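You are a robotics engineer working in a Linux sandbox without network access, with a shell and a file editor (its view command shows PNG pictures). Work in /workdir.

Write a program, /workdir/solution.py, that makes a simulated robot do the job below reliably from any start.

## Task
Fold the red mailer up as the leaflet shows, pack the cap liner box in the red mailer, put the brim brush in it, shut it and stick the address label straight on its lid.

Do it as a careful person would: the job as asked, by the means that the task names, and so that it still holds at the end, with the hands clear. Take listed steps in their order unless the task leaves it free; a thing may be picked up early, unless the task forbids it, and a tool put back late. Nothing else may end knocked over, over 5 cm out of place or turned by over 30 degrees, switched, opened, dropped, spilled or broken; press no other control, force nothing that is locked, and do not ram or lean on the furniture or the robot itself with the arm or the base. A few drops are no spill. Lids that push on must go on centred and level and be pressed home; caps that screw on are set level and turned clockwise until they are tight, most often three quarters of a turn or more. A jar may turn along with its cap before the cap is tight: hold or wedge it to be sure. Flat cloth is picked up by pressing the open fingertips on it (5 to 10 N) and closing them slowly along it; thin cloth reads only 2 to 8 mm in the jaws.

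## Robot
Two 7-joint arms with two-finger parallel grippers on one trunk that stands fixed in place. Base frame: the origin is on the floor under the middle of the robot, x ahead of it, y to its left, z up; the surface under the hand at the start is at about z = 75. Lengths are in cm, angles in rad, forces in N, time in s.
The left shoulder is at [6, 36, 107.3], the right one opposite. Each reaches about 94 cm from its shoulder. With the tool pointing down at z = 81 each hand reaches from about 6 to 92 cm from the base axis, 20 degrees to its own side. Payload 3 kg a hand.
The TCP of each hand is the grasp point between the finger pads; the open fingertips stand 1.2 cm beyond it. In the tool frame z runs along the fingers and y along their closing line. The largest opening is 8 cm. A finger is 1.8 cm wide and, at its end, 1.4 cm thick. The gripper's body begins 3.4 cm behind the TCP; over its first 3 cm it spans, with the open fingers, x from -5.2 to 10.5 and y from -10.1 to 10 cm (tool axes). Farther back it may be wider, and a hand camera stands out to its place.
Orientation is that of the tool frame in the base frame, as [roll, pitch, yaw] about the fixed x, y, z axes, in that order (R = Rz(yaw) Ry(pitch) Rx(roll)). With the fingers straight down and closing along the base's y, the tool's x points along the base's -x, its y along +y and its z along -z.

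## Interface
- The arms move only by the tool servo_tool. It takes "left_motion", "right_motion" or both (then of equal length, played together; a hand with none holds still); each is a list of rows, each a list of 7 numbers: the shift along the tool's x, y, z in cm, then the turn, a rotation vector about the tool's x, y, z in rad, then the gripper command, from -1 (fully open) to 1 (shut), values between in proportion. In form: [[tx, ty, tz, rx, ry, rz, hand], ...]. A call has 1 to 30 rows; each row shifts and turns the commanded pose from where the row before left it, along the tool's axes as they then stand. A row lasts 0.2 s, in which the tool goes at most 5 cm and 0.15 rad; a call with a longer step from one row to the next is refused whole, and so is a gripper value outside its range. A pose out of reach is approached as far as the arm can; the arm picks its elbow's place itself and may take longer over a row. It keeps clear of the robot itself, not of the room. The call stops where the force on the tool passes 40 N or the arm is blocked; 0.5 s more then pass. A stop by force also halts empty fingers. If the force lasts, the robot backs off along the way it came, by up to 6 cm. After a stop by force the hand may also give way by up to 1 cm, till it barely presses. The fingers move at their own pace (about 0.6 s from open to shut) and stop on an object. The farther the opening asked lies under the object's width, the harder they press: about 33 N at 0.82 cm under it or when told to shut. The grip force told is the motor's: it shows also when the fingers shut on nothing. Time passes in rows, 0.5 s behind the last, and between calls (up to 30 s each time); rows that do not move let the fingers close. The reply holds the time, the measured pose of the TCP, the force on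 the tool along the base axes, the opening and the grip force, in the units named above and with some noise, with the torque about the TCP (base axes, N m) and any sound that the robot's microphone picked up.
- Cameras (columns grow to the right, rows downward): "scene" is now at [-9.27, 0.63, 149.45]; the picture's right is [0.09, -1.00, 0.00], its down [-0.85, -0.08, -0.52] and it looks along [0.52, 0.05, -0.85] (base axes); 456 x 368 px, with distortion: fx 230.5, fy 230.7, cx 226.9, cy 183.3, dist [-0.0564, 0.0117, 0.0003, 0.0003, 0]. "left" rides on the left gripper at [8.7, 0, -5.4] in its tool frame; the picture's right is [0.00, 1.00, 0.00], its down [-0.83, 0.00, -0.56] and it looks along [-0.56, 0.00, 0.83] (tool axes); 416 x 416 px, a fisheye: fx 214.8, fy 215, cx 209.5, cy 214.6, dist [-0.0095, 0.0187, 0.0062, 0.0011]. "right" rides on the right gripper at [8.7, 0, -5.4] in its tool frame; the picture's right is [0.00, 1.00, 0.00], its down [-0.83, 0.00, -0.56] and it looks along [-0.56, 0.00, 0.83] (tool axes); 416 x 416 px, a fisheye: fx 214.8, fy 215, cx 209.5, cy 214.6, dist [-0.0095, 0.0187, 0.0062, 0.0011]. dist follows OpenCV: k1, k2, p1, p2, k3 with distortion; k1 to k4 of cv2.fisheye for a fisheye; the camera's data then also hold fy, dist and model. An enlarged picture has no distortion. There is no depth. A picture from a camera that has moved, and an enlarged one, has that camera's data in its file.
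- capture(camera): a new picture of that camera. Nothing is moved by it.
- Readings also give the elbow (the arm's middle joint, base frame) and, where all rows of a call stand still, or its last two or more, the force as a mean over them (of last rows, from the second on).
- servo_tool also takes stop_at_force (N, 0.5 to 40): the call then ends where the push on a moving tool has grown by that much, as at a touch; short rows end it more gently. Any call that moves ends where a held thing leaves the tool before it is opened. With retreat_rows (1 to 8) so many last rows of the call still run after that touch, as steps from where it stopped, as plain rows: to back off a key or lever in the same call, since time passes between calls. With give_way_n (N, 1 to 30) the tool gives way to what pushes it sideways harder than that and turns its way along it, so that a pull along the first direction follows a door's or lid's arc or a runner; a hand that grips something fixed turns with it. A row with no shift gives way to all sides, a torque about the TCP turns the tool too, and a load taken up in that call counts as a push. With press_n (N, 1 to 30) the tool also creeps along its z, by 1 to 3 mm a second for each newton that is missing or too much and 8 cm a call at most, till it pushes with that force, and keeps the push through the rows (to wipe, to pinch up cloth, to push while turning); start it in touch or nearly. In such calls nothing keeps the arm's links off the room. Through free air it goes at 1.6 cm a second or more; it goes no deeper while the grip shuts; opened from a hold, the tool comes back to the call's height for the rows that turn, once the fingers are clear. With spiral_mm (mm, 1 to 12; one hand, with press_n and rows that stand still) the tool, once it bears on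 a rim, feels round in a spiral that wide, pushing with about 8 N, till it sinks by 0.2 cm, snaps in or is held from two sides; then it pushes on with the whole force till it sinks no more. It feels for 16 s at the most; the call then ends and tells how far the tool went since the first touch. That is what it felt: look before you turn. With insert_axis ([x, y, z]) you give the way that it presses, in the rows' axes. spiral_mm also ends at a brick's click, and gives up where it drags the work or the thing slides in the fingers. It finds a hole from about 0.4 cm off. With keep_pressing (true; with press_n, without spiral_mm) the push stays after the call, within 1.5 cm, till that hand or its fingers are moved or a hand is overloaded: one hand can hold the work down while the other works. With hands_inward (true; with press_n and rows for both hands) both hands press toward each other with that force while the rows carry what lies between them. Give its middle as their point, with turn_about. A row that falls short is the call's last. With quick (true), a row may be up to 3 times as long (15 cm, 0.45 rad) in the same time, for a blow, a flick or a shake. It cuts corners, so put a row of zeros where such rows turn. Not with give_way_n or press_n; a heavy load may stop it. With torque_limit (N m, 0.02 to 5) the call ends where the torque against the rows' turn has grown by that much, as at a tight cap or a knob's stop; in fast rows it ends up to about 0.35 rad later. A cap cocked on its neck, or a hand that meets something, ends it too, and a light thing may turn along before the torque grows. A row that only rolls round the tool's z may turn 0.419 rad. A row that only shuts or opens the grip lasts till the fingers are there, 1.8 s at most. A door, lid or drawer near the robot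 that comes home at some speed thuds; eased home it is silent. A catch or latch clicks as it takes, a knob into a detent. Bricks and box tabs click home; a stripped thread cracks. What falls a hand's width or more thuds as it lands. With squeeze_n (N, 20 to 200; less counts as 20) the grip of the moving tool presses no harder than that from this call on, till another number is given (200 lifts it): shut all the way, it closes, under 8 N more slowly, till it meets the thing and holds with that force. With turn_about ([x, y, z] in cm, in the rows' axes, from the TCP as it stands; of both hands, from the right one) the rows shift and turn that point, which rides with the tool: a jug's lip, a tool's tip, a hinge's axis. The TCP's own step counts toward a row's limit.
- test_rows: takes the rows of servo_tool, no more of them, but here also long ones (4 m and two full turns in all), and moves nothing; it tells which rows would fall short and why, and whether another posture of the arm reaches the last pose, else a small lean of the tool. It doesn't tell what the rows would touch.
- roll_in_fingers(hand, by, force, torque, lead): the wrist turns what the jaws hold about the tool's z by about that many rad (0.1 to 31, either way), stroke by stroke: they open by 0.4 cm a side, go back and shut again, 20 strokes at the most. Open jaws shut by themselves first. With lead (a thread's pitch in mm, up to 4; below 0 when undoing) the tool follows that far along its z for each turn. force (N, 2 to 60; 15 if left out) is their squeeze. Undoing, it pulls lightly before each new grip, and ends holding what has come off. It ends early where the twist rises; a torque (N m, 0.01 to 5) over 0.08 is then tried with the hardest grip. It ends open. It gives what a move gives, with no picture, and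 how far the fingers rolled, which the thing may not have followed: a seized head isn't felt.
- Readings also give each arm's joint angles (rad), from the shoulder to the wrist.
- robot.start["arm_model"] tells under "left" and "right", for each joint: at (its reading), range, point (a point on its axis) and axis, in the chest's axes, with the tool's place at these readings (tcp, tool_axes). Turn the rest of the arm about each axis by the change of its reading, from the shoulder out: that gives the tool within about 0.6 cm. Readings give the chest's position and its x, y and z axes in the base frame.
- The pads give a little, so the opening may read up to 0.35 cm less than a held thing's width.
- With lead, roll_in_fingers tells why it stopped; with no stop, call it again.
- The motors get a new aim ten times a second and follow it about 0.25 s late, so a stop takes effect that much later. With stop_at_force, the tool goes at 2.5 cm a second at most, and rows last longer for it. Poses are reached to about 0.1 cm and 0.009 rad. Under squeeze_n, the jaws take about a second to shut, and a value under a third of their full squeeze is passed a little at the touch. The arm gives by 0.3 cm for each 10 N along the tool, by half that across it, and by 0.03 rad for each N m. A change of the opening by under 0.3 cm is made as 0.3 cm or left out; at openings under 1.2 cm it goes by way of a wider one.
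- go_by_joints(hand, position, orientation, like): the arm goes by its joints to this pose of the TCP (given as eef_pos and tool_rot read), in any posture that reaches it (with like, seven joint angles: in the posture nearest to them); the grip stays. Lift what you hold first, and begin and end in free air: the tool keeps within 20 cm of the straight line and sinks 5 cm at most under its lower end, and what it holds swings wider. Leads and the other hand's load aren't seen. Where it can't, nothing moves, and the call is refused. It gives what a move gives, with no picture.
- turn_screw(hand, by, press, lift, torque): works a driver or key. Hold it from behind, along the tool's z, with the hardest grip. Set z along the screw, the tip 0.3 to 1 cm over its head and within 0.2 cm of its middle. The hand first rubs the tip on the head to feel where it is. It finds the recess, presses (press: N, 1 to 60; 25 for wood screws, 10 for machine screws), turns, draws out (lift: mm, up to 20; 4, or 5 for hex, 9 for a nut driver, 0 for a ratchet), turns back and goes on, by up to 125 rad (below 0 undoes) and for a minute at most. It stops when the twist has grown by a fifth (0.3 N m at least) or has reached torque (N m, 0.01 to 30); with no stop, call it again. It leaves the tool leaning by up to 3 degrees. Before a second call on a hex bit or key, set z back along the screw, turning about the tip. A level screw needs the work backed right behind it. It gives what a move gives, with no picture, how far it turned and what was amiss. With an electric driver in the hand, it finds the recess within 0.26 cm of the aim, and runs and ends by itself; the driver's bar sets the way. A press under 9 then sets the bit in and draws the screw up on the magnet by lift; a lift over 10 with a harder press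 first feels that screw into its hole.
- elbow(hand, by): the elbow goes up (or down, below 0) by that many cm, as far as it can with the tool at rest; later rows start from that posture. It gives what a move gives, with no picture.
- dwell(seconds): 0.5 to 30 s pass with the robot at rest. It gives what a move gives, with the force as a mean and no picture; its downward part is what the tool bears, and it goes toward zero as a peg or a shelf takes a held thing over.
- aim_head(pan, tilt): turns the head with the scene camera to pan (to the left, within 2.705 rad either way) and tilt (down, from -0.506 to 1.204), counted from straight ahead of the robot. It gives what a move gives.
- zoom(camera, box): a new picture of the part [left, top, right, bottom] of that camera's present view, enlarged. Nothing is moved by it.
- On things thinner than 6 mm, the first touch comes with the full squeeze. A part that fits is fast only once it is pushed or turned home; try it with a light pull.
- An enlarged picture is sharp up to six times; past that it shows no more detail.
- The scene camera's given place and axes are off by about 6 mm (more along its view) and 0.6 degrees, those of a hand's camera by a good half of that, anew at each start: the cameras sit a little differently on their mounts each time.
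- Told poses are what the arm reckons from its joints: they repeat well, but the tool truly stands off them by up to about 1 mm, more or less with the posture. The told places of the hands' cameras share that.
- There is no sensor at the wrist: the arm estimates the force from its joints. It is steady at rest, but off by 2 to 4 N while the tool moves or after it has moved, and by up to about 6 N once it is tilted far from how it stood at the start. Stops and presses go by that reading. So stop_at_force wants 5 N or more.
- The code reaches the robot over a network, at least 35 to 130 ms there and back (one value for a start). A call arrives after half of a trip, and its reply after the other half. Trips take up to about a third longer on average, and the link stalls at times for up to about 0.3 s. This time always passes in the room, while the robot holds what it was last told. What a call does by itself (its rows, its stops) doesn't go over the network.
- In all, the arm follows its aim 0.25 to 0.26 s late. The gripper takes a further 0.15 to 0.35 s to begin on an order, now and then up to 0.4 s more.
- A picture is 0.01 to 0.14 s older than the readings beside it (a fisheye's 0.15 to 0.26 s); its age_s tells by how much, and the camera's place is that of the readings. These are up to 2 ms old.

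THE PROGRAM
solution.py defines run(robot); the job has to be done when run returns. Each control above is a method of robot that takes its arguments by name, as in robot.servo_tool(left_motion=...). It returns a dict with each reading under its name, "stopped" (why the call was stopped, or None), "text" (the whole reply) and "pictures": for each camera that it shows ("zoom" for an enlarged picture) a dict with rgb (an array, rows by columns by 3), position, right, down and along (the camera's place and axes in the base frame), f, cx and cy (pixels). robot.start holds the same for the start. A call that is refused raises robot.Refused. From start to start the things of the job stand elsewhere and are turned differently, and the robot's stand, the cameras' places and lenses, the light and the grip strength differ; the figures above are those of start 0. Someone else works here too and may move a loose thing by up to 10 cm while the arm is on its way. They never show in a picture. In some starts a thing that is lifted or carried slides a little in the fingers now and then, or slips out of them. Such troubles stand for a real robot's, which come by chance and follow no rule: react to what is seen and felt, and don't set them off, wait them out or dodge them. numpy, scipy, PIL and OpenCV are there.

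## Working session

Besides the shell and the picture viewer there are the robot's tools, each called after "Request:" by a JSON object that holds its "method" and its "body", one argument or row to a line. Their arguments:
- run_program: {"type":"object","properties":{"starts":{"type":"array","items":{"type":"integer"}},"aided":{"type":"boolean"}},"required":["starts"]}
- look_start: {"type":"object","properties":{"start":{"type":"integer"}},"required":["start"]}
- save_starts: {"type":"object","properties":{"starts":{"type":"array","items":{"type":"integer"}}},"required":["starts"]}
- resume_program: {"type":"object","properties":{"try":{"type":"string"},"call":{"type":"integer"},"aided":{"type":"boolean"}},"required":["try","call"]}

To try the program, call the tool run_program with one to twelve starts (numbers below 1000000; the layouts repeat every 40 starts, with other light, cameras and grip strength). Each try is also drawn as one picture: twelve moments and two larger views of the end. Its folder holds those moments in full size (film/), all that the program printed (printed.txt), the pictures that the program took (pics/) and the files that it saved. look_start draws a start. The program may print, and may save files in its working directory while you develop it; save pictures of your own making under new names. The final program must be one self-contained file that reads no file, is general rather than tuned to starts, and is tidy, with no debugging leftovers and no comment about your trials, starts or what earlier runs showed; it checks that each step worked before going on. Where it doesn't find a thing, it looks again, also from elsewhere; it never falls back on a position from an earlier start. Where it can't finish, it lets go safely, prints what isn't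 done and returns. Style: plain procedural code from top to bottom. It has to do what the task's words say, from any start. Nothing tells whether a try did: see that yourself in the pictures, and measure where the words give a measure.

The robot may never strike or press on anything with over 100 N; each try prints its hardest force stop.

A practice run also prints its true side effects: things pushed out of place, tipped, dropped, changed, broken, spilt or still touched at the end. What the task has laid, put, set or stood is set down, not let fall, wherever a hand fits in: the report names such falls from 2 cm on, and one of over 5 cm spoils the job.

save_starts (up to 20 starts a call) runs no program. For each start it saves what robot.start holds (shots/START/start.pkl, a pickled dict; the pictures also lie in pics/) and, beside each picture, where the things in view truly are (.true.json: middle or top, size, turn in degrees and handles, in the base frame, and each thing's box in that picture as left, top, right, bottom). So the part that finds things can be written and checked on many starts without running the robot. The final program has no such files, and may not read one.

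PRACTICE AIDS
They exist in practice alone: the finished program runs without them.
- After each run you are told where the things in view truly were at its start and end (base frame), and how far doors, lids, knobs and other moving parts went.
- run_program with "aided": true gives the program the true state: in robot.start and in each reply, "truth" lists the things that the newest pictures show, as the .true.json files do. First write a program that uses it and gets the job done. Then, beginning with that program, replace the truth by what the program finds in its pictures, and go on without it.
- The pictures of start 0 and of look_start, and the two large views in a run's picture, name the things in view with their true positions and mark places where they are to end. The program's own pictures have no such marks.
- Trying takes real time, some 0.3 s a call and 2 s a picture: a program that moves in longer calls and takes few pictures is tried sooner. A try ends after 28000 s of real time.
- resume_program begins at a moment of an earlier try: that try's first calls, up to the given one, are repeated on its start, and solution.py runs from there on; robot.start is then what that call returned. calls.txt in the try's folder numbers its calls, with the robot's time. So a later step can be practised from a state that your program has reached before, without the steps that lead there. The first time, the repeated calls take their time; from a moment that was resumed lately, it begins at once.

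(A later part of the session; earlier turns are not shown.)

```bash
cd /workdir; cat src/c_fold.py
```

```text
# ---------------------------------------------------------------- the flat blank

OUTLINE = [(s * x, y, 0) for s in (-1, 1) for x, y in ((10.1, -11), (21.45, -4.35), (21.45, 4.35), (12.5, 18.1), (6.8, 26.1))]


def spot(name):
    """Where the mailer stands for a stage: near the table's edge and clear of the board."""
    edge, board = S["edge"], S["board"]
    x = max(edge + 6.5, 50)
    far_edge = np.interp(edge, [50.5, 54.5], [0, 1])
    far_right = np.interp(np.hypot(edge - 6, board + 36), [44, 58], [0, 1])
    far_left = np.interp(np.hypot(edge + 12, board - 9), [63, 69], [0, 1])
    feeder_beside = np.linalg.norm(apply(S["feeder"], [0, 4, 0])[:2] - [x, board - 4]) < 13
    return level(*{
        "flat": (edge + 7.5, board + 24, -90),
        "swing": (max(edge + 7.5 - 9 * far_right, 44), board + 24 - far_right, -90 - 23 * far_right),
        "crease": (max(edge + 6.5, 48.5) - 1.5 * far_edge, board + 30 - 3 * far_edge, -70 + 17 * far_edge),
        "right": (x, board + 32 + 2.5 * feeder_beside, -90),
        "left": (max(x, 52), board + 19, -90),
        "erect": (x, board + 31, -108) if feeder_beside else (x - 0.5 * far_left, board + 27 + 3 * far_left, -90 + 18 * far_left),
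    }[name])


def in_corner(frame, midway, corner, side):
    """Shut fingers standing on the table in a corner of the blank's outline, the camera to the robot's left (side 1) or right."""
    wanted = midway[:3, :3].T @ [0, side, 0]
    k = int(abs(wanted[1]) > abs(wanted[0]))
    camera = np.eye(3)[k] * np.sign(wanted[k])
    half = np.array([1.3, 1.75] if k == 0 else [1.75, 1.3])
    return tool([*(corner + np.sign(corner) * half), 0.1], DOWN, np.cross(DOWN, camera), frame)


def awkwardness(ways):
    """Grows as the hands get out of easy reach, near each other or off the clear part of the table."""
    places = {hand: np.array([T[:2, 3] for T in ways[hand]]) for hand in HANDS}
    reach = np.array([np.linalg.norm(places[hand] - SHOULDER[hand], axis=1) for hand in HANDS])
    apart = min(np.linalg.norm(places[hand] + share * (SHOULDER[hand] - places[hand]) - places[OTHER[hand]], axis=1).min()
                for hand in HANDS for share in (0, 0.15, 0.3, 0.45))
    body = np.vstack([apply(T, [[11.5, 0, 0], [-5.5, 0, 0], [0, 10.5, 0], [0, -10.5, 0]]) for hand in HANDS for T in ways[hand]])
    depth, side = body[:, 0] - S["edge"], body[:, 1] - S["board"]
    astray = max(np.minimum(depth - 14, side - 47).max(), depth.max() - 45, 0)
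    return (0.2 * astray + 0.5 * max(astray - 3, 0) + 0.5 * max(reach.max() - 76, 0) ** 2 + 0.2 * max(37 - reach.min(), 0) + 0.15 * max(22 - apart, 0)
            + 0.001 * (reach.max() - apart))


def plan_slide(goal):
    """The best ways for two hands that cage the blank and take it toward goal.

    The fingers go a little farther than the blank should, for the play in their cage.
    """
    start, plans = S["mailer"], []
    pairs = (((-12.55, 5.07), (12.55, -5.07)), ((12.55, 5.07), (-12.55, -5.07)),
             ((-7.2, 19.9), (12.55, -5.07)), ((7.2, 19.9), (-12.55, -5.07)))
    turn = yaw_of(np.linalg.inv(start) @ goal)
    for share in (1, 0.7, 0.5, 0.35, 0.2):
        end = level(*goal[:2, 3], yaw_of(start) + share * turn + np.clip(turn, -2.5, 2.5))
        if share < 1:
            toward_board = end[1, 3] - apply(end, OUTLINE)[:, 1].min()
            end[1, 3] = S["board"] + max(toward_board + 3, 16)
        shift = end[:3, 3] - start[:3, 3]
        end[:3, 3] += 0.8 * shift / max(np.linalg.norm(shift), 1)
        frames = [between(start, end, u) for u in np.linspace(0, 1, 7)]
        for corners, sides in product(pairs + tuple(pair[::-1] for pair in pairs), ((1, -1), (-1, -1))):
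            ways = {hand: [in_corner(F, frames[3], np.array(corner), side) for F in frames]
                    for hand, corner, side in zip(HANDS, corners, sides)}
            score = share - awkwardness(ways) - 0.03 * (max(y for _, y in corners) > 10) + 0.35 * sides[0]
            plans.append((score, ways, end))
    return max(plans, key=lambda plan: plan[0])[1:]


def slide_to_edge():
    """Slides the blank till its front wall stands out over the table's edge."""
    goal = spot("flat")
    for _ in range(8):
        overhang = S["edge"] - apply(S["mailer"], [5.5, -11, 0])[0]
        log(f"at {overhang:.1f} {S['mailer'][1, 3] - goal[1, 3]:.1f} {yaw_of(S['mailer']):.0f}", [])  #dev
        if 2.4 < overhang < 4.5 and abs(S["mailer"][1, 3] - goal[1, 3]) < 1.8 and gap(S["mailer"], goal)[1] < 0.12:
            return
        ways, end = plan_slide(goal)
        move({hand: route(hand, raised(ways[hand][0], 14), 0, 0) for hand in HANDS})
        before = S["mailer"]
        look()
        if gap(before, S["mailer"])[0] < 0.5:
            move({hand: [raised(ways[hand][0], z) for z in (6, 1.5, 0.7, 0.35, 0.15, 0)] for hand in HANDS})
            move(ways, step=1.2, turn=0.08)
            S["mailer"] = end
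            move({hand: [raised(aim(hand), z) for z in (1, 16)] for hand in HANDS})
            look()
    raise Setback("the blank does not slide into place")


def bear_down(hand, T, force):
    """Lowers the hand, which is just above T, till it presses there with that force."""
    free, depth = S["force"][hand][2], force / 45
    for _ in range(5):
        go(hand, raised(T, -depth), step=0.3)
        load = S["force"][hand][2] - free
        if load > force - 3:
            log("hold", [hand])  #dev
            return
        depth += min((force - load) / 30, 0.4)
    raise Setback("there is nothing under the fingers to hold down")


def hold_down(hand, x, y, lean, opening, force):
    """Presses the fingertips on a flat panel, the wrist leaning outward."""
    s = SIGN[hand]
    T = tool([x, y, 0.3 + 0.75 * sind(lean)], [-s * sind(lean), 0, -cosd(lean)], [0, -s, 0])
    travel(hand, raised(T, 1), opening)
    bear_down(hand, T, force)


def keep_flat():
    """Sets the left fingers just over the left side wall, so that the base cannot tip up."""
    T = tool([-14.5, 1, 0.8], [sind(20), 0, -cosd(20)], [0, 1, 0])
    travel("left", raised(T, 6), 0, 0)
    go("left", T, step=1.5)
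    S["tipped"] = False


def on_front(hand, angle, radius, tilt=None, off=0.0):
    """Fingertips astride the front wall, radius from its hinge, camera outward."""
    s = SIGN[hand]
    tilt = 90 - angle if tilt is None else tilt
    across = np.array([0, cosd(tilt), sind(tilt)])
    tips = np.array([5.5 * s, -4.9 - radius * cosd(angle), 0.15 + radius * sind(angle)])
    return tool(tips + off * across, [0, sind(tilt), -cosd(tilt)], -s * across)


def check_card_held(hand):
    check(0.12 < S["width"][hand] < 0.6, "the card is not in the fingers")


def lift_front():
    """Turns the overhanging front wall up with the lower finger and pinches it."""
    def under(angle):
        opening = np.interp(angle, [0, 30, 60], [5.6, 3.6, 1.6])
        return drawn_back(on_front("right", angle, 6.1, 30, opening / 2 - 0.15), -2), opening

    hold_down("left", -6, 4.3, 17, 8, 22)
    start = max(S["fold"]["front"] - 12, 0)
    travel("right", shifted(under(start)[0], [0, -2.5, 0]), 5.6, 0)
    look_before_touching()
    go("right", under(start - 3), step=2)
    go("right", *map(under, np.arange(start, 46, 5)), *[(on_front("right", 64, r, 38, 0.85), 2) for r in (4.2, 3.6)], step=1)
    S["fold"]["front"] = 58
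    log("lifted")  #dev
    go("right", (on_front("right", 62, 3.6), 1.2))
    log("astride")  #dev
    jaws("right", 0, 2)
    log("pinch")  #dev
    check_card_held("right")
    S["fold"]["front"] = 62


def carry(hand, goal):
    """Moves the mailer by the wall that the hand holds."""
    T = goal @ np.linalg.inv(S["mailer"]) @ aim(hand)
    if max(np.divide(gap(S["mailer"], goal), (1.0, 0.05))) > 1:
        go(hand, raised(aim(hand), 0.8), *[raised(T, z) for z in (0.8, 0.45, 0.28, 0.14, 0)], step=1.5, turn=0.08)
        S["mailer"] = goal
    log("carried", [hand])  #dev
    check_card_held(hand)


def swing_base():
    """Creases the back hinge by swinging the base over the lid, which is held down."""
    def swung(angle):
        return S["mailer"] @ tipping(angle) @ np.linalg.inv(S["mailer"]) @ on_front("right", max(62 - angle, 20), 3.6)

    carry("right", spot("swing"))
    hold_down("left", -10.6, 16.3, 23, 1.5, 18)
    go("right", *map(swung, [*np.linspace(0, 104, 13), 104, *np.linspace(104, 57, 6)]), step=1.5)
    log("swung")  #dev
    lift_off("left", 3)
    go("left", shifted(aim("left"), [-5, 0, 16]), parked("left", 8, 25))
    go("right", *map(swung, np.linspace(57, 0, 7)), step=1.5)
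    go("right", *[on_front("right", a, 3.6) for a in (62, 75, 90, 100, 108, 100, 90, 75, 62)], step=1.5)
    S["fold"].update(front=52, back=39)


def post(y, z, side, lean=0.0, x=1.5):
    """Open fingers side by side along x, their leading edge at (y, z), the camera trailing."""
    along = np.array([0, -side * sind(lean), -cosd(lean)])
    camera = np.array([0, side * cosd(lean), -sind(lean)])
    return tool(np.array([x, y, z]) + 0.85 * camera, along, np.cross(along, camera))


def post_on_wall(angle, radius, side, lean=0.0):
    """The post against the outside of the front (side -1) or back (side 1) wall."""
    give = np.interp(angle, [100, 140], [0, 0.15])
    return post(side * (4.9 + radius * cosd(angle) + 0.15 * sind(angle)),
                0.15 + radius * sind(angle) - 0.15 * cosd(angle) - give, side, lean)


def crease_front(top):
    way = [post(-11, 3.6, -1), post(-8, 4.4, -1), post(-6, 5.5, -1)]
    way += [post_on_wall(a, np.interp(a, [90, 130], [5.5, 5]), -1) for a in np.linspace(90, top, 10)]
    go("left", (shifted(way[0], [-6, 2, 12]), 7), raised(way[0], 6), way[0])
    go("left", *way, step=1)
    log("F")  #dev
    wait(6)
    go("left", *way[:2:-1], post(-8, 5.5, -1), post(-8, 14, -1, 0, -6), step=1.5)
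    go("left", parked("left", 0))
    S["fold"]["front"] = 85


def crease_back(top):
    """Pushes the lid over to the front from behind, then presses the back wall itself."""
    def arc(angle, radius=18.5):
        lean = np.interp(angle, [20, 60], [12, 20])
        return post(4.9 + radius * cosd(angle), radius * sind(angle), 1, lean, -0.5)

    angle = S["fold"]["back"]
    start = post(7.6 + 21.2 * cosd(angle), 21.2 * sind(angle) - 3.8, 1, 12, -0.5)
    low = [post_on_wall(a, 5.2, 1, np.interp(a, [130, 152], [20, 0])) for a in np.linspace(130, top, 7)]
    go("left", (shifted(start, [-8, -8, 12]), 7), shifted(start, [0, -2, 6.5]), shifted(start, [0, -0.5, 4]), start)
    go("left", *map(arc, np.linspace(angle - 8, 118, 10)), step=3)
    go("left", arc(124, 12), arc(131, 8), low[0], step=1.5)
    go("left", *low, step=0.3)
    log("B")  #dev
    wait(3)
    log("B")  #dev
    go("left", *low[::-1], post_on_wall(116, 5.2, 1, 16), arc(108, 12), arc(100), arc(85), step=2)
    go("left", post(14, 18, 1, 20, -0.5), post(15, 25, 1, 5, -4), parked("left", 5, 25), parked("left"), step=3)
    S["fold"]["back"] = 86


def grab_front(hand, goal=90, radius=4.1, lean=20):
    """Pinches the front wall near one end and sets it to the angle goal."""
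    def at(angle, distance=radius):
        return leaned(on_front(hand, angle, distance), lean)

    go(hand, (raised(at(S["fold"]["front"], 8), 5), 3.5), at(S["fold"]["front"], 8))
    look_before_touching()
    angle = S["fold"]["front"]
    go(hand, at(angle), step=2)
    jaws(hand, 0, 3)
    check_card_held(hand)
    go(hand, at((angle + goal) / 2), at(goal), raised(at(goal), -0.2), step=1)
    S["fold"]["front"] = goal
    log("grab", [hand])  #dev
    look()


def bring(goal, distance, turn):
    """Carries the mailer to goal by its front wall, unless it is within distance and turn of it."""
    if moved_from(goal, S["mailer"], distance, turn):
        hand = "right" if np.linalg.norm(apply(S["mailer"], [5.5, -4.9, 0])[:2] - SHOULDER["right"]) < 78 else "left"
        grab_front(hand)
        carry(hand, goal)
        let_go(hand)
        park(*HANDS)
        look()


def crease_walls():
    """Stands the front and back walls up. One hand always holds the blank, which would tip onto its lid."""
    if S["fold"]["front"] < 42 and not S["tipped"]:
        slide_to_edge()
        lift_front()
    else:
        keep_flat()
        grab_front("right", 62, 3.6, 0)
    lift_off("left", 8)
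    if S["fold"]["back"] < 24:
        swing_base()
    carry("right", spot("crease"))
    keep_flat()
    let_go("right")
    hold_down("right", 17.5, 0, 20, 7, 24)
    lift_off("left", 3)
    park("left")
    look()
    if S["fold"]["back"] < 80:
        crease_back(161)
        look()
    if S["fold"]["front"] < 80:
        crease_front(150)
    lift_off("right", 3)
    park("right")
    look()


# ---------------------------------------------------------------- ears and side walls

def one_finger(hand, tip, lean, bearing):
    """One finger's end at tip, the wrist leaning outward, or to the front by bearing."""
    s = SIGN[hand]
    out = np.array([s * cosd(bearing), -sind(bearing), 0])
    across = np.array([s * sind(bearing), cosd(bearing), 0])
    return tool(tip + 4.7 * across, -out * sind(lean) - [0, 0, cosd(lean)], [out[1], -out[0], 0])


def fold_ears(hand, top=146):
    """Folds both ears of one side well past square, so that they spring back to it."""
    s = SIGN[hand]

    def behind(angle, end, radius, height):
        tip = [s * (8 + radius * cosd(angle) + 1.13 * sind(angle)), end * (1.13 * cosd(angle) - radius * sind(angle)), height]
        wall = S["fold"]["back" if end > 0 else "front"]
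        return spin([1, 0, 0], end * (wall - 90)) @ tip + [0, 4.9 * end, 0.15]

    def at_back_ear(angle):
        radius, height, lean, bearing = (np.interp(angle, [-12, 5, 20, 35, 50, 70, 100, 130], values) for values in (
            [3.8, 3.8, 3.8, 3.7, 3.5, 3.3, 3.3, 3.3], [4, 4, 4, 4, 3.9, 3.7, 3.4, 3.2],
            [40, 39, 36, 33, 29, 25, 22, 20], [33, 50, 62, 75, 85, 90, 90, 90]))
        return one_finger(hand, behind(angle, 1, radius, height), lean, bearing)

    angles = np.linspace(-30, top, 14)
    way = [one_finger(hand, behind(a, -1, 3.3, 3.2), 5, 90) for a in angles]
    travel(hand, shifted(way[0], [2 * s, 0, 0]), 8, 0)
    go(hand, *way, step=1.5)
    wait(4)
    go(hand, *way[-2:-6:-1], shifted(way[-6], [3 * s, 0, 1]), step=1.5)
    way = [at_back_ear(a) for a in angles]
    go(hand, shifted(way[0], [2.6 * s, -5, 1.5]), shifted(way[0], [2.6 * s, 0, 0.5]), step=3)
    go(hand, *way, step=1.5)
    wait(4)
    go(hand, *way[-2:-6:-1], shifted(way[-6], [4 * s, -1, 1]), step=1.5)
    S["fold"].update({hand + " front ear": 85, hand + " back ear": 85})
    log("ears", [hand])  #dev


def astride(hand, x, z, opening, lean=0.0, pad=1):
    """Closing across a side wall, camera to the front.

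    (x, z) is the end of the inner finger's pad, the outer one's (pad -1) or their middle (pad 0).
    """
    s = SIGN[hand]
    out = np.array([s * cosd(lean), 0, -sind(lean)])
    tips = np.array([s * x, -1.2, z]) + pad * out * opening / 2
    return tool(tips, [-s * sind(lean), 0, -cosd(lean)], -s * out), opening


def raise_side(hand, top):
    """Gets a finger under the side wall while the other hand lifts the mailer, and bends it up."""
    def under(angle):
        lean, inset = np.interp(angle, [45, 88], [40, 8]), np.interp(angle, [45, 70], [1.5, 2.2])
        return astride(hand, 8.32 + 12.75 * cosd(angle) - inset * sind(lean), 0.15 + 12.75 * sind(angle) - inset * cosd(lean),
                       np.interp(angle, [45, 88], [8, 4]), lean, -1)

    holder = OTHER[hand]
    held = aim(holder)
    travel(hand, astride(hand, 23, 4, 8, 40, -1)[0], 8)
    move({hand: [astride(hand, 23, 1.25, 8, 40, -1)], holder: [raised(held, 5.5)]}, step=1.2)
    go(hand, astride(hand, 19.9, 1.25, 8, 40, -1), step=1.5)
    go(holder, held, step=1)
    go(hand, *map(under, np.linspace(12, top, 9)), step=2)
    log("raised", [hand])  #dev
    low = 0.55 * top - 16
    go(hand, *map(under, np.linspace(top, low + 6, 5)), shifted(under(low)[0], [3 * SIGN[hand], 0, 0]), step=2.5)
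    S["fold"].update({hand + " outer": 0.55 * top - 5, "back": 76})


def nudge_back(hand):
    """Tips the lid forward, so that the back wall springs back to upright."""
    s = SIGN[hand]

    def at(y, z, opening):
        return leaned(tool([4.5 * s, y, z], DOWN, [0, -s, 0]), 15), opening

    edge = 5.3 + 21.2 * cosd(S["fold"]["back"])
    go(hand, (shifted(raised(aim(hand), TABLE + 25 - aim(hand)[2, 3]), [0, 3, 0]), 8), at(edge, 24, 8), at(edge, 17.5, 8))
    go(hand, at(5, 18, 4), at(1.3 - 0.2 * S["fold"]["lid"], 18, 4), step=1.5)
    go(hand, at(6.5, 18, 8), at(6.5, 24, 8), parked(hand), step=3)


def roll_side(hand):
    """Pushes the side wall upright and rolls its inner half over the ears, between the jaws.

    A wall that has been rolled before ducks under the inner finger, so the outer one pushes it.
    """
    def through(*points):
        return [astride(hand, *point) for point in points]

    S["clicks"] = 0
    angle = S["fold"][hand + " outer"]
    x, z = 8.32 + 13.1 * cosd(angle), np.clip(12.7 * sind(angle) - 2.0, 1.6, 4.6)
    travel(hand, *astride(hand, max(x, 19.7) + 1.5, z, 4, 15), 0)
    go(hand, *through((19.7, z, 4, 15), (19, 5.3, 5, 15), (17.5, 7, 8, 15), (15, 8.3, 8, 10), (12, 9, 8, 5)), step=1.5)
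    if S["fold"][hand + " top"] + S["fold"][hand + " inner"] < 45:
        go(hand, *through((9, 9.3, 8), (7, 9, 8), (5.5, 8.2, 8), (4.8, 6.5, 8)), step=1.2)
        go(hand, *through((4.6, 5, 7), (5, 3.6, 5), (5.8, 3.2, 2.7)), step=0.7)
    else:
        go(hand, *through((9, 9.3, 8, 30), (6, 9, 8, 36), (4.4, 8.4, 6.3, 36), (4.4, 6.2, 5, 20)), step=1)
        go(hand, *through((4.6, 5, 4.4, 8), (5, 3.6, 3.8), (5.8, 3.2, 2.7)), step=0.7)
    S["fold"].update({hand + " " + part: 90 for part in ("outer", "top", "inner")})
    log("cage", [hand])  #dev


def latch_side(hand):
    """Squeezes the rolled wall to its thickness and presses it down till its tabs click.

    The fingers rise as they squeeze, so that the tabs do not jam on the base.
    """
    def at(z, opening):
        return astride(hand, 7.9, z, opening, pad=0)

    go(hand, at(2.3, 2.6), at(2.3, 2.1), step=0.4)
    for _ in range(5):
        go(hand, at(2.8, 1.4), *[at(3.1, 0.75)] * 4, step=0.12)
        if S["width"][hand] < 1.2:
            go(hand, at(1.7, 0.75), step=0.15)
            jaws(hand, 1.2, 3)
            go(hand, at(2.1, 1.2), *[at(1.35, 1.2)] * 2, step=0.15)
        log("press", [hand])  #dev
        if S["clicks"]:
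            break
        go(hand, *[at(2.3, 1.6)] * 2, step=0.3)
    go(hand, at(2.2, 1.3), at(2.6, 3.5), at(9, 3.5), step=1.5)
    check(S["clicks"], f"the {hand} wall has not clicked")
    S["fold"].update({"front": 90, "back": 90, hand + " front ear": 90, hand + " back ear": 90})


def lid_frame(lid):
    """x along the lid's hinge, y along the lid, z toward its inside."""
    back = S["fold"]["back"]
    return S["mailer"] @ pose([0, 4.9 + 6.1 * cosd(back), 0.15 + 6.1 * sind(back)], spin([1, 0, 0], back + lid))


def on_tuck(hand, lid, tuck):
    s = SIGN[hand]
    out = np.array([0, cosd(tuck), sind(tuck)])
    T = tool([3.6 * s, 9.46, 0] + 3.3 * out, -out, s * np.cross([1, 0, 0], out), lid_frame(lid))
    return leaned(T, 24)


def pinch_tuck(hand):
    def at(distance):
        return drawn_back(on_tuck(hand, S["fold"]["lid"], S["fold"]["tuck"]), distance)

    go(hand, (raised(aim(hand), max(TABLE + 26 - aim(hand)[2, 3], 0)), 6), at(6))
    look_before_touching()
    go(hand, at(0), step=2)
    jaws(hand, 0, 4)
    log("tuck", [hand])  #dev
    check_card_held(hand)


def prepare_side(hand, name, top):
    """Takes the mailer to its spot with the other hand, folds a side's ears and loosens its wall."""
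    ears = {hand + " front ear": (62, 110), hand + " back ear": (62, 110)}
    grab_front(OTHER[hand])
    carry(OTHER[hand], spot(name))
    park(hand)
    look()
    for _ in range(2):
        if not folded(ears) and S["fold"][hand + " outer"] < 40:
            fold_ears(hand)
            park(hand)
            look()
    check(folded(ears), f"the {hand} ears do not stay in")
    if S["fold"][hand + " outer"] < 14:
        raise_side(hand, top)


def prepare_right():
    if S["mailer"][0, 3] < 52:
        bring(spot("right"), 1.5, 5)
    prepare_side("right", "right", 58)
    park("right")
    let_go("left")
    park("left")
    look()


def erect_left():
    prepare_side("left", "left", 70)
    if S["fold"]["back"] < 83:
        nudge_back("left")
    look()
    roll_side("left")
    latch_side("left")
    park("left")
    carry("right", spot("erect"))
    let_go("right")
    park(*HANDS)
    look()


def erect_right():
    bring(spot("erect"), 3, 9)
    pinch_tuck("left")
    look()
    if S["fold"]["right outer"] < 82:
        roll_side("right")
        latch_side("right")
        park("right")
        look()
    crease_wing("right")
    park("right")
    let_go("left", 5)
    park("left")
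    look()


# ---------------------------------------------------------------- the lid

def crease_wing(hand, top=158):
    s = SIGN[hand]
    frame = lid_frame(S["fold"]["lid"])

    def behind(angle):
        lean, dip = np.interp(angle, [30, 100], [45, 35]), np.interp(angle, [-10, 40, 150], [0, 15, 28])
        along = spin([1, 0, 0], dip) @ [-s * sind(lean), -cosd(lean), 0]
        axes = tool([0, 0, 0], along, [-1, 0, 0], np.eye(4))[:3, :3]
        normal = np.array([s * sind(angle), 0, -cosd(angle)])
        clear = 0.15 + 0.85 * abs(normal @ axes[:, 0]) + 1.3 * abs(normal @ axes[:, 1])
        return tool([s * (7.2 + 4 * cosd(angle)), 5.6, 4 * sind(angle)] + clear * normal, along, [-1, 0, 0], frame)

    way = [behind(a) for a in np.linspace(-25, top, 13)]
    outside = shifted(way[0], [3 * s, 0, 3])
    travel(hand, outside, 0, 2)
    go(hand, *way, step=1.2)
    log("wing")  #dev
    wait(4)
    go(hand, *way[:5:-1], shifted(way[6], [4 * s, 0, 1]), outside, step=1.5)
    S["fold"][hand + " wing"] = 90


def hold_side(force=20):
    """Lays the right fingers on the right wall's top and bears down on it."""
    def at(out, up):
        return tool([7.9 + out, 0, 7.28 + up], [-sind(80), 0, -cosd(80)], [0, 1, 0])

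    go("right", (raised(aim("right"), max(TABLE + 18 - aim("right")[2, 3], 0)), 7), tool([21, -5, 18], DOWN, [-1, 0, 0]), at(6, 5))
    look_before_touching()
    go("right", at(0, 1.5))
    bear_down("right", at(0, 0.2), force)


def leave_side():
    A = aim("right")
    go("right", raised(A, 0.5), raised(A, 1.5), shifted(A, [6, 0, 7]), tool([21, -5, 18], DOWN, [-1, 0, 0]), parked("right"))


def fold_left_wing():
    bring(spot("erect"), 4, 15)
    pinch_tuck("right")
    look()
    crease_wing("left")
    let_go("right", 5)
    park(*HANDS)
    look()


def bend_lid_back():
    """Creases the tuck and bends the lid back out of the way."""
    bring(spot("erect"), 4, 15)
    hold_side()
    pinch_tuck("left")
    go("left", *[on_tuck("left", -a, a) for a in (*np.linspace(0, 110, 12), *np.linspace(100, 62, 5))], step=1.5)
    S["fold"].update(lid=-59, tuck=55)
    let_go("left", 5)
    go("left", parked("left", 10, 24), parked("left"))
    leave_side()
    look()


def shut_lid():
    """Brings the lid over with the tuck bent in between the open jaws, and presses it home."""
    def point(lid, y, z):
        return apply(np.linalg.inv(S["mailer"]) @ lid_frame(lid), [0.5, y, z])

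    def tuck_face(lid, tuck, radius):
        return point(lid, 9.46 + radius * cosd(tuck) + 0.15 * sind(tuck), radius * sind(tuck) - 0.15 * cosd(tuck))

    def straddle(front_pad, tilt, opening, off=0.0):
        across = np.array([0, cosd(tilt), sind(tilt)])
        return tool(front_pad + (off + opening / 2) * across, [0, sind(tilt), -cosd(tilt)], across), opening

    def pushing(lid, tuck, radius=4.6, opening=3.0):
        return straddle(tuck_face(lid, tuck, radius), -15, opening, 1.35 if lid + tuck < 75 else 0)

    def squeezing(lid, tuck, on_lid):
        pad = tuck_face(lid, tuck, 3.25)
        span = point(lid, on_lid, -0.15) - pad
        return straddle(pad, np.degrees(np.arctan2(span[2], span[1])), np.linalg.norm(span))

    def pressing(lid, on_lid=4.7, tilt=0, opening=7.5):
        return straddle(point(lid, on_lid, -0.15), tilt, opening, -opening)

    bring(spot("erect"), 4, 15)
    hold_side()
    lid, tuck = S["fold"]["lid"], S["fold"]["tuck"]
    behind, opening = pushing(lid, tuck - 25)
    go("left", (shifted(behind, [-13, -2, 3]), opening), behind)
    go("left", pushing(lid, tuck), pushing(-48, 72), pushing(-35, 82), pushing(-20, 86, 4.6, 3.5),
       pushing(-8, 86, 3.3, 5), pushing(8, 90, 3.3, 5), step=1.2)
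    go("left", squeezing(22, 98, 7), squeezing(34, 108, 5.2), squeezing(45, 119, 4.4), step=0.7)
    go("left", squeezing(52, 122, 4), squeezing(58, 120, 3.8), squeezing(65, 113, 3.8), step=0.4)
    log("l65")  #dev
    go("left", pressing(67, 4, 8, 7), pressing(74, 4.7, 3), step=0.7)
    go("left", pressing(80), pressing(85), pressing(90), raised(pressing(92)[0], -0.3), step=0.25)
    log("press")  #dev
    S["fold"].update(lid=91, tuck=89)
    lift_off("left", 6)
    park("left")
    leave_side()
    look()
```

```bash
cd /workdir; cat src/d_pack.py
```

```text
# ---------------------------------------------------------------- packing

def hand_points(opening):
    """Points on the outside of a gripper and its camera, in the tool's frame."""
    points = [(x, y, z) for x in (-2.2, 0, 2.2) for y in np.linspace(-10.2, 10.2, 11) for z in (-3.5, -6, -9)]
    points += [(x, y, z) for x in (7.4, 9.4, 11.4) for y in (-2.1, 2.1) for z in (-4.6, -8.2)]
    points += [(-5.2, y, z) for y in (-1.6, 1.6) for z in (-5, -8.5)]
    points += [(x, s * (opening / 2 + y), z) for x in (-0.9, 0.9) for s in (-1, 1) for y, z in ((0, 1.2), (1.4, 1.2), (2.6, -2.4))]
    return np.array(points)


def room(T, opening, blocks):
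    """How near a hand that comes in along its fingers to T gets to any (frame, size) block."""
    points = np.vstack([apply(drawn_back(T, d), hand_points(opening)) for d in (0, 1, 2, 3.5, 5)])
    nearest = np.inf
    for frame, size in blocks:
        outside = np.abs(apply(np.linalg.inv(frame), points)) - np.array(size) / 2
        nearest = min(nearest, np.where(outside.max(1) > 0, np.linalg.norm(outside.clip(0), axis=1), outside.max(1)).min())
    return nearest


def plan_pick(name):
    """The hand and the grasp that keep best clear of the other things, the grasp's place along the thing, and its clearance."""
    _, width, height = S["size"][name]
    end, slant = (3.8, 21) if name == "liner" else (0, 0)
    blocks = [(raised(S["brush"], -S["size"]["brush"][2] / 2), S["size"]["brush"])] if name == "liner" else []
    blocks += [(S["feeder"] @ pose([0, 4.0, -3.75]), (12, 11.8, 7.5)), (S["feeder"] @ pose([0, -1.5, -0.3]), (10.5, 0.9, 0.6)),
               (S["feeder"], LABEL[0]), (S["mailer"] @ pose([0, 0, 3.2]), (17, 10.2, 6.4))]
    plans = []
    for hand in HANDS:
        for flip in (0, 180):
            foot = S[name] @ pose([0, 0, -height], spin([0, 0, 1], flip))
            natural = foot[:2, 0] @ unit([-1, -SIGN[hand]])
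            for tilt in (0, -5, 5, -10, 10):
                lowest = (width / 2 + 2.35) * abs(sind(tilt)) + 0.9 * sind(slant)
                along = spin([1, 0, 0], tilt) @ [-sind(slant), 0, -cosd(slant)]
                T = tool([end, -0.05 * tilt, max(0.25 + lowest, 0.7 if name == "liner" else 0.35)], along, spin([1, 0, 0], tilt) @ [0, -1, 0], foot)
                wrist = drawn_back(T, 20)[:2, 3]
                over = apply(S["mailer"], [SIGN[hand] * end, -2, 0])[:2]
                reach = max(np.linalg.norm(place - SHOULDER[hand]) for place in (wrist, over))
                clear = room(T, width + 2, blocks)
                score = min(clear, 1.2) - 0.02 * abs(tilt) - 0.02 * reach - 0.5 * max(reach - 77, 0) - 10 * max(-0.1 - natural, 0)
                plans.append((score, hand, T, end, clear))
    say("plan", name, [(round(float(p[0]), 2), p[1], round(float(p[4]), 2)) for p in sorted(plans, key=lambda plan: -plan[0])[:2]])  #dev
    return max(plans, key=lambda plan: plan[0])[1:]


def drag(name, hand, ahead):
    """Slides a thing under the fingertips till it lies that far ahead of the label on the feeder."""
    top = pose(S[name][:3, 3], S["feeder"][:3, :3])
    T = max((tool([0, -0.4, 0.25], [0, sind(15), -cosd(15)], [s, 0, 0], top) for s in (-1, 1)),
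            key=lambda T: T[:2, 0] @ [-1, -SIGN[hand]])
    distance = ahead + apply(np.linalg.inv(S["feeder"]), top[:3, 3])[1]
    go(OTHER[hand], (aside(OTHER[hand]), 8))
    travel(hand, drawn_back(T, 10), 3.5, 0)
    go(hand, drawn_back(T, 1), step=2)
    bear_down(hand, T, 8)
    go(hand, pose(-distance * top[:3, 1]) @ aim(hand), step=0.5)
    lift_off(hand, 10)


def pick(name, hand, T):
    """Takes a thing across its width, after a last look at it."""
    width = S["size"][name][1]
    go(OTHER[hand], (aside(OTHER[hand]), 8))
    travel(hand, drawn_back(T, 12), width + 2, 0)
    for distance in (12, 4):
        go(hand, drawn_back(T, distance), step=3)
        wait(0.5)
        check(still_there(name, hand_view(hand), if_unseen=distance < 5), f"the {name} has been moved")
    go(hand, T, step=1.2, stop_at_force=12, retries=0)
    go(hand, (raised(T, -0.1), width + 0.8), raised(T, -0.25))
    jaws(hand, 0, 6, squeeze_n=20)
    log("gripped", [hand])  #dev
    check(abs(S["width"][hand] - width) < 1.0, f"the {name} is not in the fingers")
    S["load"] = dict(name=name, hand=hand, way_back=[drawn_back(T, 11), T], opening=width + 2)


def place(name, hand, end):
    """Carries what the hand holds around the lid and over the mailer, wherever that is by then, and sets it down inside."""
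    def at(distance):
        s = SIGN[hand]
        return drawn_back(tool([s * end, 0.35, 3.8 if name == "liner" else 2.45], [0, sind(7), -cosd(7)], [0, -s, 0]), distance)

    go(hand, drawn_back(aim(hand), 3), drawn_back(aim(hand), 11), step=2)
    x, y, _ = apply(np.linalg.inv(S["mailer"]), aim(hand)[:3, 3])
    if y > 0:
        travel(hand, shifted(at(9), [np.copysign(21, x) - SIGN[hand] * end, 0, 0]), 0, 0)
    for _ in range(3):
        check(np.linalg.norm(at(0)[:2, 3] - SHOULDER[hand]) < 80, "the mailer is out of reach")
        travel(hand, at(9), 0, 0)
        before = S["mailer"]
        look()
        check_load()
        if not moved_from(before, S["mailer"], 1.0, 5):
            break
    go(hand, at(8), at(1.2), step=1)
    S[name], S["load"] = S["mailer"], None
    with suppress(Setback):
        go(hand, at(0), step=0.4, stop_at_force=9, retries=0)
    log("down", [hand])  #dev
    jaws(hand, S["size"][name][1] + 0.6, 4, squeeze_n=200)
    go(hand, at(9), step=1.5)


def packed(name, hand):
    """Looks into the mailer for the liner box, or for the brush, which shows dark on it in blue light."""
    view = overlook(hand, S["mailer"][:3, 3], 24)
    T, score = max((match([view], lie, RED, raised(S["mailer"], CARD + 1.7), 3, 180) for lie in LIES["liner"]), key=lambda fit: fit[1])
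    blue = sample(view["rgb"], project(view, apply(T, [(x, y, 0) for x in np.linspace(-4.8, 4.8, 25) for y in np.linspace(-1.9, 1.9, 11)])))[:, 2]
    say("  packed?", name, round(score, 2), np.mean(blue < 0.55 * np.percentile(blue, 92)).round(2))  #dev
    return score > 0.6 if name == "liner" else np.mean(blue < 0.55 * np.percentile(blue, 92)) > 0.36


def pack(name):
    bring(spot("erect"), 4, 15)
    if on_board(S[name]) or not packed(name, "left"):
        for _ in range(2):
            view = seek(name)
            if name == "liner":
                find("brush", view, 12)
            hand, T, end, clearance = plan_pick(name)
            if clearance > -0.05 or not on_board(S[name]):
                break
            drag(name, hand, 11.3 if name == "liner" else 16)
        pick(name, hand, T)
        place(name, hand, end)
        check(packed(name, hand), f"the {name} is not in the mailer")
    park(*HANDS)
    look()


# ---------------------------------------------------------------- the label

def nipping(frame, y, z, pitch=32):
    """Fingertips at (0, y, z) of frame, pointing along its y and down, one above the other."""
    return tool([0, y, z], [0, cosd(pitch), -sind(pitch)], [0, -sind(pitch), -cosd(pitch)], frame)


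def facing_robot(T, height):
    """Straight down over the place of T, the camera toward the robot."""
    return tool([*T[:2, 3], TABLE + height], DOWN, [0, 1, 0], np.eye(4))


def take_label(pitch=50):
    """Lifts the end that stands out from the feeder, pinches it and peels the label off."""
    def under(angle, opening):
        end = nipping(S["feeder"], -1.95 - 2.3 * cosd(angle), 2.3 * sind(angle), pitch)
        return end @ pose([0, -opening / 2, 1.36]), opening

    from_above = seek("label")
    before, above = S["feeder"], nipping(S["feeder"], -6, 11, pitch)
    go("right", (raised(aim("right"), max(TABLE + 24 - aim("right")[2, 3], 0)), 4), facing_robot(above, 22), above)
    go("right", nipping(S["feeder"], -4.5, 4, pitch))
    wait(0.5)
    check(find_label([from_above, hand_view("right")], 1.5, 0) and not moved_from(before, S["feeder"], 0.7, 4),
          "the feeder has been moved")
    go("right", nipping(S["feeder"], -4.5, -0.3, pitch), under(-10, 4), step=1)
    go("right", *[under(a, np.interp(a, [0, pitch], [4, 1.2])) for a in np.linspace(0, pitch, 5)], step=0.5)
    go("right", (under(pitch, 0)[0], 0), (under(pitch, 0)[0], 0))
    log("nipped", ["right"])  #dev
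    go("right", *[nipping(S["feeder"], y, z, pitch) for y, z in ((-2.4, 1.4), (-2.2, 2.5), (-1.9, 4), (-1.9, 6))], step=0.6)
    go("right", nipping(S["feeder"], -4, 14, pitch), step=2)
    log("peeled", ["right"])  #dev
    wait(0.5)
    check(not find_label([hand_view("right"), scene_view(before[:3, 3], 14)], 1.5, 0), "the label has stayed on the feeder")
    S["load"] = dict(name="label", hand="right", way_back=[facing_robot(above, 22), above, nipping(before, -2.4, 1.4, pitch)], opening=1.2)
    if S["feeder"][0, 1] < 0.5:
        go("right", facing_robot(aim("right"), 24))


def label_place():
    return S["mailer"] @ pose([2.7, 0, 6.4])


def stick_label():
    """Rolls the label onto the lid from its far end, pins it, lets go and presses it on."""
    def laid(length):
        free = 7 - length
        slope = 32 + 5 * free / 7
        return nipping(label_place(), 4.25 - length - free * cosd(slope), free * sind(slope))

    def dab(x, y, z):
        out = unit([-1, 1, 0])
        return tool([x, y, z + 0.41 + 0.035 * (y - 3)], -out * sind(28) - [0, 0, cosd(28)], [out[1], -out[0], 0])

    for _ in range(3):
        move({"right": [raised(laid(0), 7)], "left": [parked("left")]}, step=3)
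        before = S["mailer"]
        look()
        if not moved_from(before, S["mailer"], 1.0, 5):
            break
    go("right", raised(laid(0), 1), step=2)
    travel("left", drawn_back(dab(0, 3, 7.4), 8), 8, 2)
    go("right", *map(laid, (0, 1.5, 3, 4.5)), step=0.4)
    S["load"] = None
    go("left", (drawn_back(dab(2.2, 3, 7.4), 3), 0), dab(2.2, 3, 7.4), step=2)
    go("left", dab(2.2, 3, 6.0), step=0.3)
    log("pin")  #dev
    held = aim("right")
    go("right", (shifted(held, [0, 0.3, 0.5]), 1.2))
    go("right", shifted(held, [0, -3.5, 0.5]), step=0.4)
    go("right", shifted(held, [8, -6, 8]))
    for y in (3.6, 2.2, 0.8, -0.6, -2, -3.2):
        go("left", raised(aim("left"), 1.2), dab(2.7, y, 7.2), dab(2.7, y, 6.4), dab(2.7, y, 6.0), step=1)
    lift_off("left", 6)
    park(*HANDS)


def label_on_lid():
    """Where the label lies relative to its place on the lid, or None."""
    views = look()
    T, score = match(views, LABEL, RED, raised(label_place(), 0.2), 4, 20)
    found("label", score, T)  #dev
    return np.linalg.inv(label_place()) @ T if score > 0.25 else None


def apply_label():
    if label_on_lid() is None:
        take_label()
        stick_label()
    error = label_on_lid()
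    check(error is not None, "the label is not on the lid")
    if abs(yaw_of(error)) > 6 or abs(error[1, 3]) > 1.2:
        raise Unfinished("the label has gone on askew")


# ---------------------------------------------------------------- the job

def free_hand(hand):
    """Lets go, draws the hand out along its fingers and lifts it clear. What it carries goes back first."""
    S["aim"][hand] = S["at"][hand]
    opening = min(S["width"][hand] + 1.5, 8)
    if S["load"] and S["load"]["hand"] == hand:
        load, S["load"] = S["load"], None
        if S["width"][hand] > 1 or load["name"] == "label":
            go(hand, drawn_back(aim(hand), 6), step=2)
            travel(hand, load["way_back"][0], 0, 5)
            go(hand, *load["way_back"][1:], step=1.2)
            opening = load["opening"]
        else:
            S[load["name"]] = level(*aim(hand)[:2, 3], 0)
    jaws(hand, opening, 3, squeeze_n=200)
    go(hand, drawn_back(aim(hand), 7), step=1.5)


def clear_hands():
    """Frees both hands and takes the arms back to the postures that they began in."""
    start = S["robot"].start
    for action in (free_hand, lambda hand: go(hand, raised(aim(hand), max(TABLE + 30 - aim(hand)[2, 3], 0)))):
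        for hand in sorted(HANDS, key=lambda hand: S["opening"][hand] == 0):
            try:
                action(hand)
            except Setback as trouble:
                print(f"The {hand} hand is held up: {trouble}.")
    for hand in HANDS:
        T = aside(hand) if hand == "left" else within_reach(hand, tool([55, -30, TABLE + 32], DOWN, [0, 1, 0], np.eye(4)))
        try:
            read(S["robot"].go_by_joints(
                hand=hand, position=[*map(float, T[:2, 3]), TABLE + 33], orientation=list(map(float, start[hand + "_tool_rot"])),
                like=list(map(float, start[hand + "_joint angles"]))))
        except S["robot"].Refused:
            print(f"The {hand} arm keeps its posture.")
        S["aim"][hand] = S["at"][hand]


UPRIGHT = (76, 104)
STEPS = [  # what is to be done, how, and the range of angles in which it leaves hinges
    ("stand the front and back walls upright", crease_walls, {"front": UPRIGHT, "back": UPRIGHT}),
    ("fold the right ears in", prepare_right, {"right front ear": (60, 110), "right back ear": (60, 110), "right outer": (12, 100)}),
    ("roll the left wall over its ears", erect_left, {"left outer": (82, 100), "left inner": (60, 120)}),
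    ("roll the right wall over its ears", erect_right, {"right outer": (82, 100), "right inner": (60, 120), "right wing": UPRIGHT}),
    ("fold the lid's wings in", fold_left_wing, {"left wing": UPRIGHT}),
    ("crease the tuck flap", bend_lid_back, {"lid": (-80, -35), "tuck": (35, 80)}),
    ("pack the cap liner box", lambda: pack("liner"), {}),
    ("put the brim brush in", lambda: pack("brush"), {}),
    ("shut the mailer", shut_lid, {"lid": (77, 105)}),
    ("stick the label on", apply_label, {}),
]


def carry_out(what, step, result):
    """Does a step and checks it; after a setback, clears the hands, looks afresh and tries again."""
    for attempt in range(5):
        try:
            if attempt or max(map(abs, S["swivel"].values())) > 1.5:
                clear_hands()
                find_mailer()
                park(*HANDS)
                look()
            say("==", what, attempt, S["last"]["time"])  #dev
            if not (result and folded(result)):
                step()
            check(folded(result), "the card has not stayed as it was folded")
            return
        except (Setback, S["robot"].Refused) as trouble:
            print(f"Setback in trying to {what}: {trouble}.")
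            setback(trouble)  #dev
    raise Unfinished("too many setbacks")


def run(robot):
    S.update(robot=robot, at={}, force={}, width={}, elbow={}, swivel={}, clicks=0, load=None, tipped=False,
             correction=dict.fromkeys((*HANDS, "scene"), np.eye(4)))
    read(robot.start)
    S.update(aim=dict(S["at"]), opening=dict(S["width"]))
    remaining = list(STEPS)
    try:
        survey()
        while remaining:
            carry_out(*remaining[0])
            remaining.pop(0)
        print("The mailer is folded, packed, shut and labelled.")
    except (Setback, Unfinished, robot.Refused) as trouble:
        clear_hands()
        print(f"Stopped: {trouble}. Not done: {'; '.join(step[0] for step in remaining)}.")
        setback(trouble)  #dev
```

```bash
cd /workdir; cat src/z_dev.py; cat src/mk src/mkfinal; sed -n 175,215p runs/086_start91/calls.txt | cut -c1-200
```

```text
# ---------------------------------------------------------------- development only
import pickle
SHORT = {"front wall": "front", "back wall": "back", "lid": "lid", "tuck flap": "tuck"}
for _h in HANDS:
    SHORT.update({f"{_h} lid wing": _h + " wing", f"{_h} front ear": _h + " front ear", f"{_h} back ear": _h + " back ear",
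                  f"{_h} outer wall": _h + " outer", f"{_h} wall top": _h + " top", f"{_h} inner wall": _h + " inner"})
ABB = {"front": "F", "back": "B", "lid": "lid", "tuck": "tuck"}
for _h in HANDS:
    ABB.update({f"{_h} {a}": _h[0].upper() + b for a, b in (("wing", "w"), ("front ear", "f"), ("back ear", "b"), ("outer", "o"), ("top", "t"), ("inner", "i"))})
NAMES = {"liner": "cap liner box", "brush": "brim brush", "label": "address label"}
TRUTH = {}


def say(*a):
    with open("log.txt", "a") as f: print(*a, file=f)


def fmt(v, n=1):
    return "[" + ",".join(f"{x:.{n}f}" for x in np.ravel(v)) + "]"


def take_truth(r):
    for t in r.get("truth") or []: TRUTH[t["name"]] = t


def true_folds():
    return {v: TRUTH["red mailer " + k]["now"] for k, v in SHORT.items() if "red mailer " + k in TRUTH}


def true_mailer():
    m = TRUTH["red mailer"]
    return level(*m["centre"][:2], m["yaw"])


def true_thing(k):
    t = TRUTH[NAMES[k]]
    return level(*t["centre"][:2], t["yaw"], np.mean(t["foot_top_z"]) if k == "label" else t["foot_top_z"][1])


def heard(r):
    take_truth(r)
    for line in r["text"].split("\n"):
        if "click" in line or "thud" in line or "crack" in line: say("  >>", S["call"], line[:80])
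    for k in r:
        if k.startswith(("left hand", "right hand")): say("  !!", S["call"], k, r[k][:110])
    if r["stopped"]: say("  STOP", S["call"], r["stopped"][:110])
    with open("track.txt", "a") as f:
        print(r["time"], *[x for h in HANDS for x in r[h + "_joint angles"]], file=f)


def log(tag, hands=HANDS):
    r = S["last"]; take_truth(r); Fi = np.linalg.inv(S["mailer"])
    s = f"[{tag}] #{S.get('call')} "
    for h in hands:
        s += f"{h[0].upper()}{fmt((Fi @ S['at'][h] @ [0, 0, 1.2, 1])[:3])} f{fmt(Fi[:3, :3] @ S['force'][h], 0)} w{S['width'][h]} "
    if "red mailer" in TRUTH:
        D = Fi @ true_mailer(); m = TRUTH["red mailer"]
        s += f"d{fmt(D[:2, 3], 2)}{yaw_of(D):.1f} " + (f"tilt{m['tilt']} " if (m.get("tilt") or 0) > 1 else "")
        now = true_folds(); old = S.setdefault("logged", {})
            if abs(v - old.get(k, 0)) > 1.5: s += f"{ABB[k]}={v:.0f} "; old[k] = v
    say(s)


def true_state():
    f = dict.fromkeys(HINGES, 0); f.update(true_folds()); M = true_mailer()
    return np.r_[M[:2, 3], yaw_of(M), [f[k] for k in HINGES]]


def seen(views, state, share):
    take_truth(S["last"]); old = S.setdefault("logged", {}); s = f"  look #{S.get('call')} q{share:.2f} "
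    now = dict(zip(HINGES, state[3:]))
    if "red mailer" in TRUTH:
        d = state - true_state(); d[2] = (d[2] + 180) % 360 - 180; now = true_folds(); err = dict(zip(HINGES, d[3:]))
        s += f"e{fmt(d[:2], 1)}{d[2]:.0f} "
    else:
        err = dict.fromkeys(HINGES, 0); s += fmt(state[:3], 1) + " "
        bad = abs(err[k]) > (4 if k in ("back", "lid") else 15 if k.endswith(("top", "inner")) else 8)
        if abs(v - old.get(k, 0)) > 4 or bad: s += f"{ABB[k]}={v:.0f}" + (f"({err[k]:+.0f}) " if bad else " "); old[k] = v
    say(s)


def found(name, score, T):
    s = f"  found #{S.get('call')} {name} q{score:.2f} "
    if T is not None:
        D = np.linalg.inv(true_thing(name)) @ T if NAMES[name] in TRUTH else T
        s += f"{fmt(D[:3, 3], 2)}{yaw_of(D):.1f}"
    say(s)


def setback(trouble):
    import traceback
    say(f"SETBACK #{S.get('call')}", str(trouble)[:90], " < ".join(f"{f.name}:{f.lineno}" for f in traceback.extract_tb(trouble.__traceback__)[::-1][1:5]))
    if "red mailer" in TRUTH: log("state")


class Tape:
    """records the replies; replays those of an earlier try up to the resumed call"""
    def __init__(s, robot, path=None, upto=0):
        s.robot, s.Refused, s.old, s.n, s.upto = robot, robot.Refused, [], 0, upto
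        if path:
            import glob
            with open(glob.glob(f"/workdir/runs/{path}*/tape.pkl")[0], "rb") as f:
                for _ in range(upto + 1): s.old.append(pickle.load(f))
        s.out = open("tape.pkl", "wb")
        s.start = s.pass_on("start", {}, lambda: robot.start)

    def pass_on(s, name, kw, call):
        if s.old:
            was, _, reply = s.old.pop(0)
            assert was == name, (s.n, was, name)
            for p in (reply.get("pictures") or {}).values(): p["rgb"] = cv2.imdecode(p["rgb"], 1)
            if not s.old: say("--- resumed")
        else:
            reply = call()
        take_truth(reply)
        copy = dict(reply); copy["pictures"] = {k: dict(p, rgb=cv2.imencode(".png", p["rgb"])[1]) for k, p in (reply.get("pictures") or {}).items()}
        pickle.dump((name, kw, copy), s.out); s.out.flush(); S["call"] = s.n; s.n += 1
        return reply

    def __getattr__(s, name):
        return lambda **kw: s.pass_on(name, kw, lambda: getattr(s.robot, name)(**kw))


REPLAY = (None, 0)
_run = run


def run(robot):
    _run(Tape(robot, *REPLAY))
    if "red mailer" in TRUTH:
        for k in NAMES:
            D = np.linalg.inv(true_mailer()) @ true_thing(k); say("END", k, fmt(D[:3, 3], 2), round(yaw_of(D), 1))
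        say("END", " ".join(f"{ABB[k]}={v:.0f}" for k, v in true_folds().items()))
#!/bin/bash
cd /workdir/src; cat a_core.py b_see.py b_find.py c_fold.py d_pack.py z_dev.py "$@" > ../solution.py; python -m py_compile ../solution.py
#!/bin/bash
cd /workdir/src; cat a_core.py b_see.py b_find.py c_fold.py d_pack.py | grep -v '#dev$' > ../solution.py; python -m py_compile ../solution.py; python ../dev/names.py ../solution.py; wc ../solution.py
175 297.4 s servo_tool
176 299.3 s servo_tool
177 302.1 s servo_tool
178 303.1 s dwell
179 303.2 s capture
180 303.3 s capture
181 303.3 s zoom
182 308.2 s servo_tool
183 311.7 s servo_tool
184 313.1 s servo_tool
185 315.0 s servo_tool
186 317.7 s servo_tool
187 318.8 s servo_tool
188 320.3 s servo_tool
189 321.9 s servo_tool
190 323.4 s servo_tool
191 325.0 s servo_tool
192 327.3 s servo_tool
193 329.1 s servo_tool
194 331.0 s go_by_joints
195 333.7 s go_by_joints
196 337.2 s servo_tool
197 338.2 s dwell
198 338.3 s capture
199 338.4 s capture
200 338.4 s zoom
201 346.2 s servo_tool
202 347.3 s dwell
203 347.3 s capture
204 347.4 s capture
205 347.4 s zoom
206 349.8 s servo_tool
207 350.9 s dwell
208 350.9 s capture
209 351.0 s capture
210 351.1 s zoom
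211 352.4 s servo_tool
212 353.9 s servo_tool
213 355.1 s servo_tool
214 356.1 s dwell
215 356.2 s capture
```

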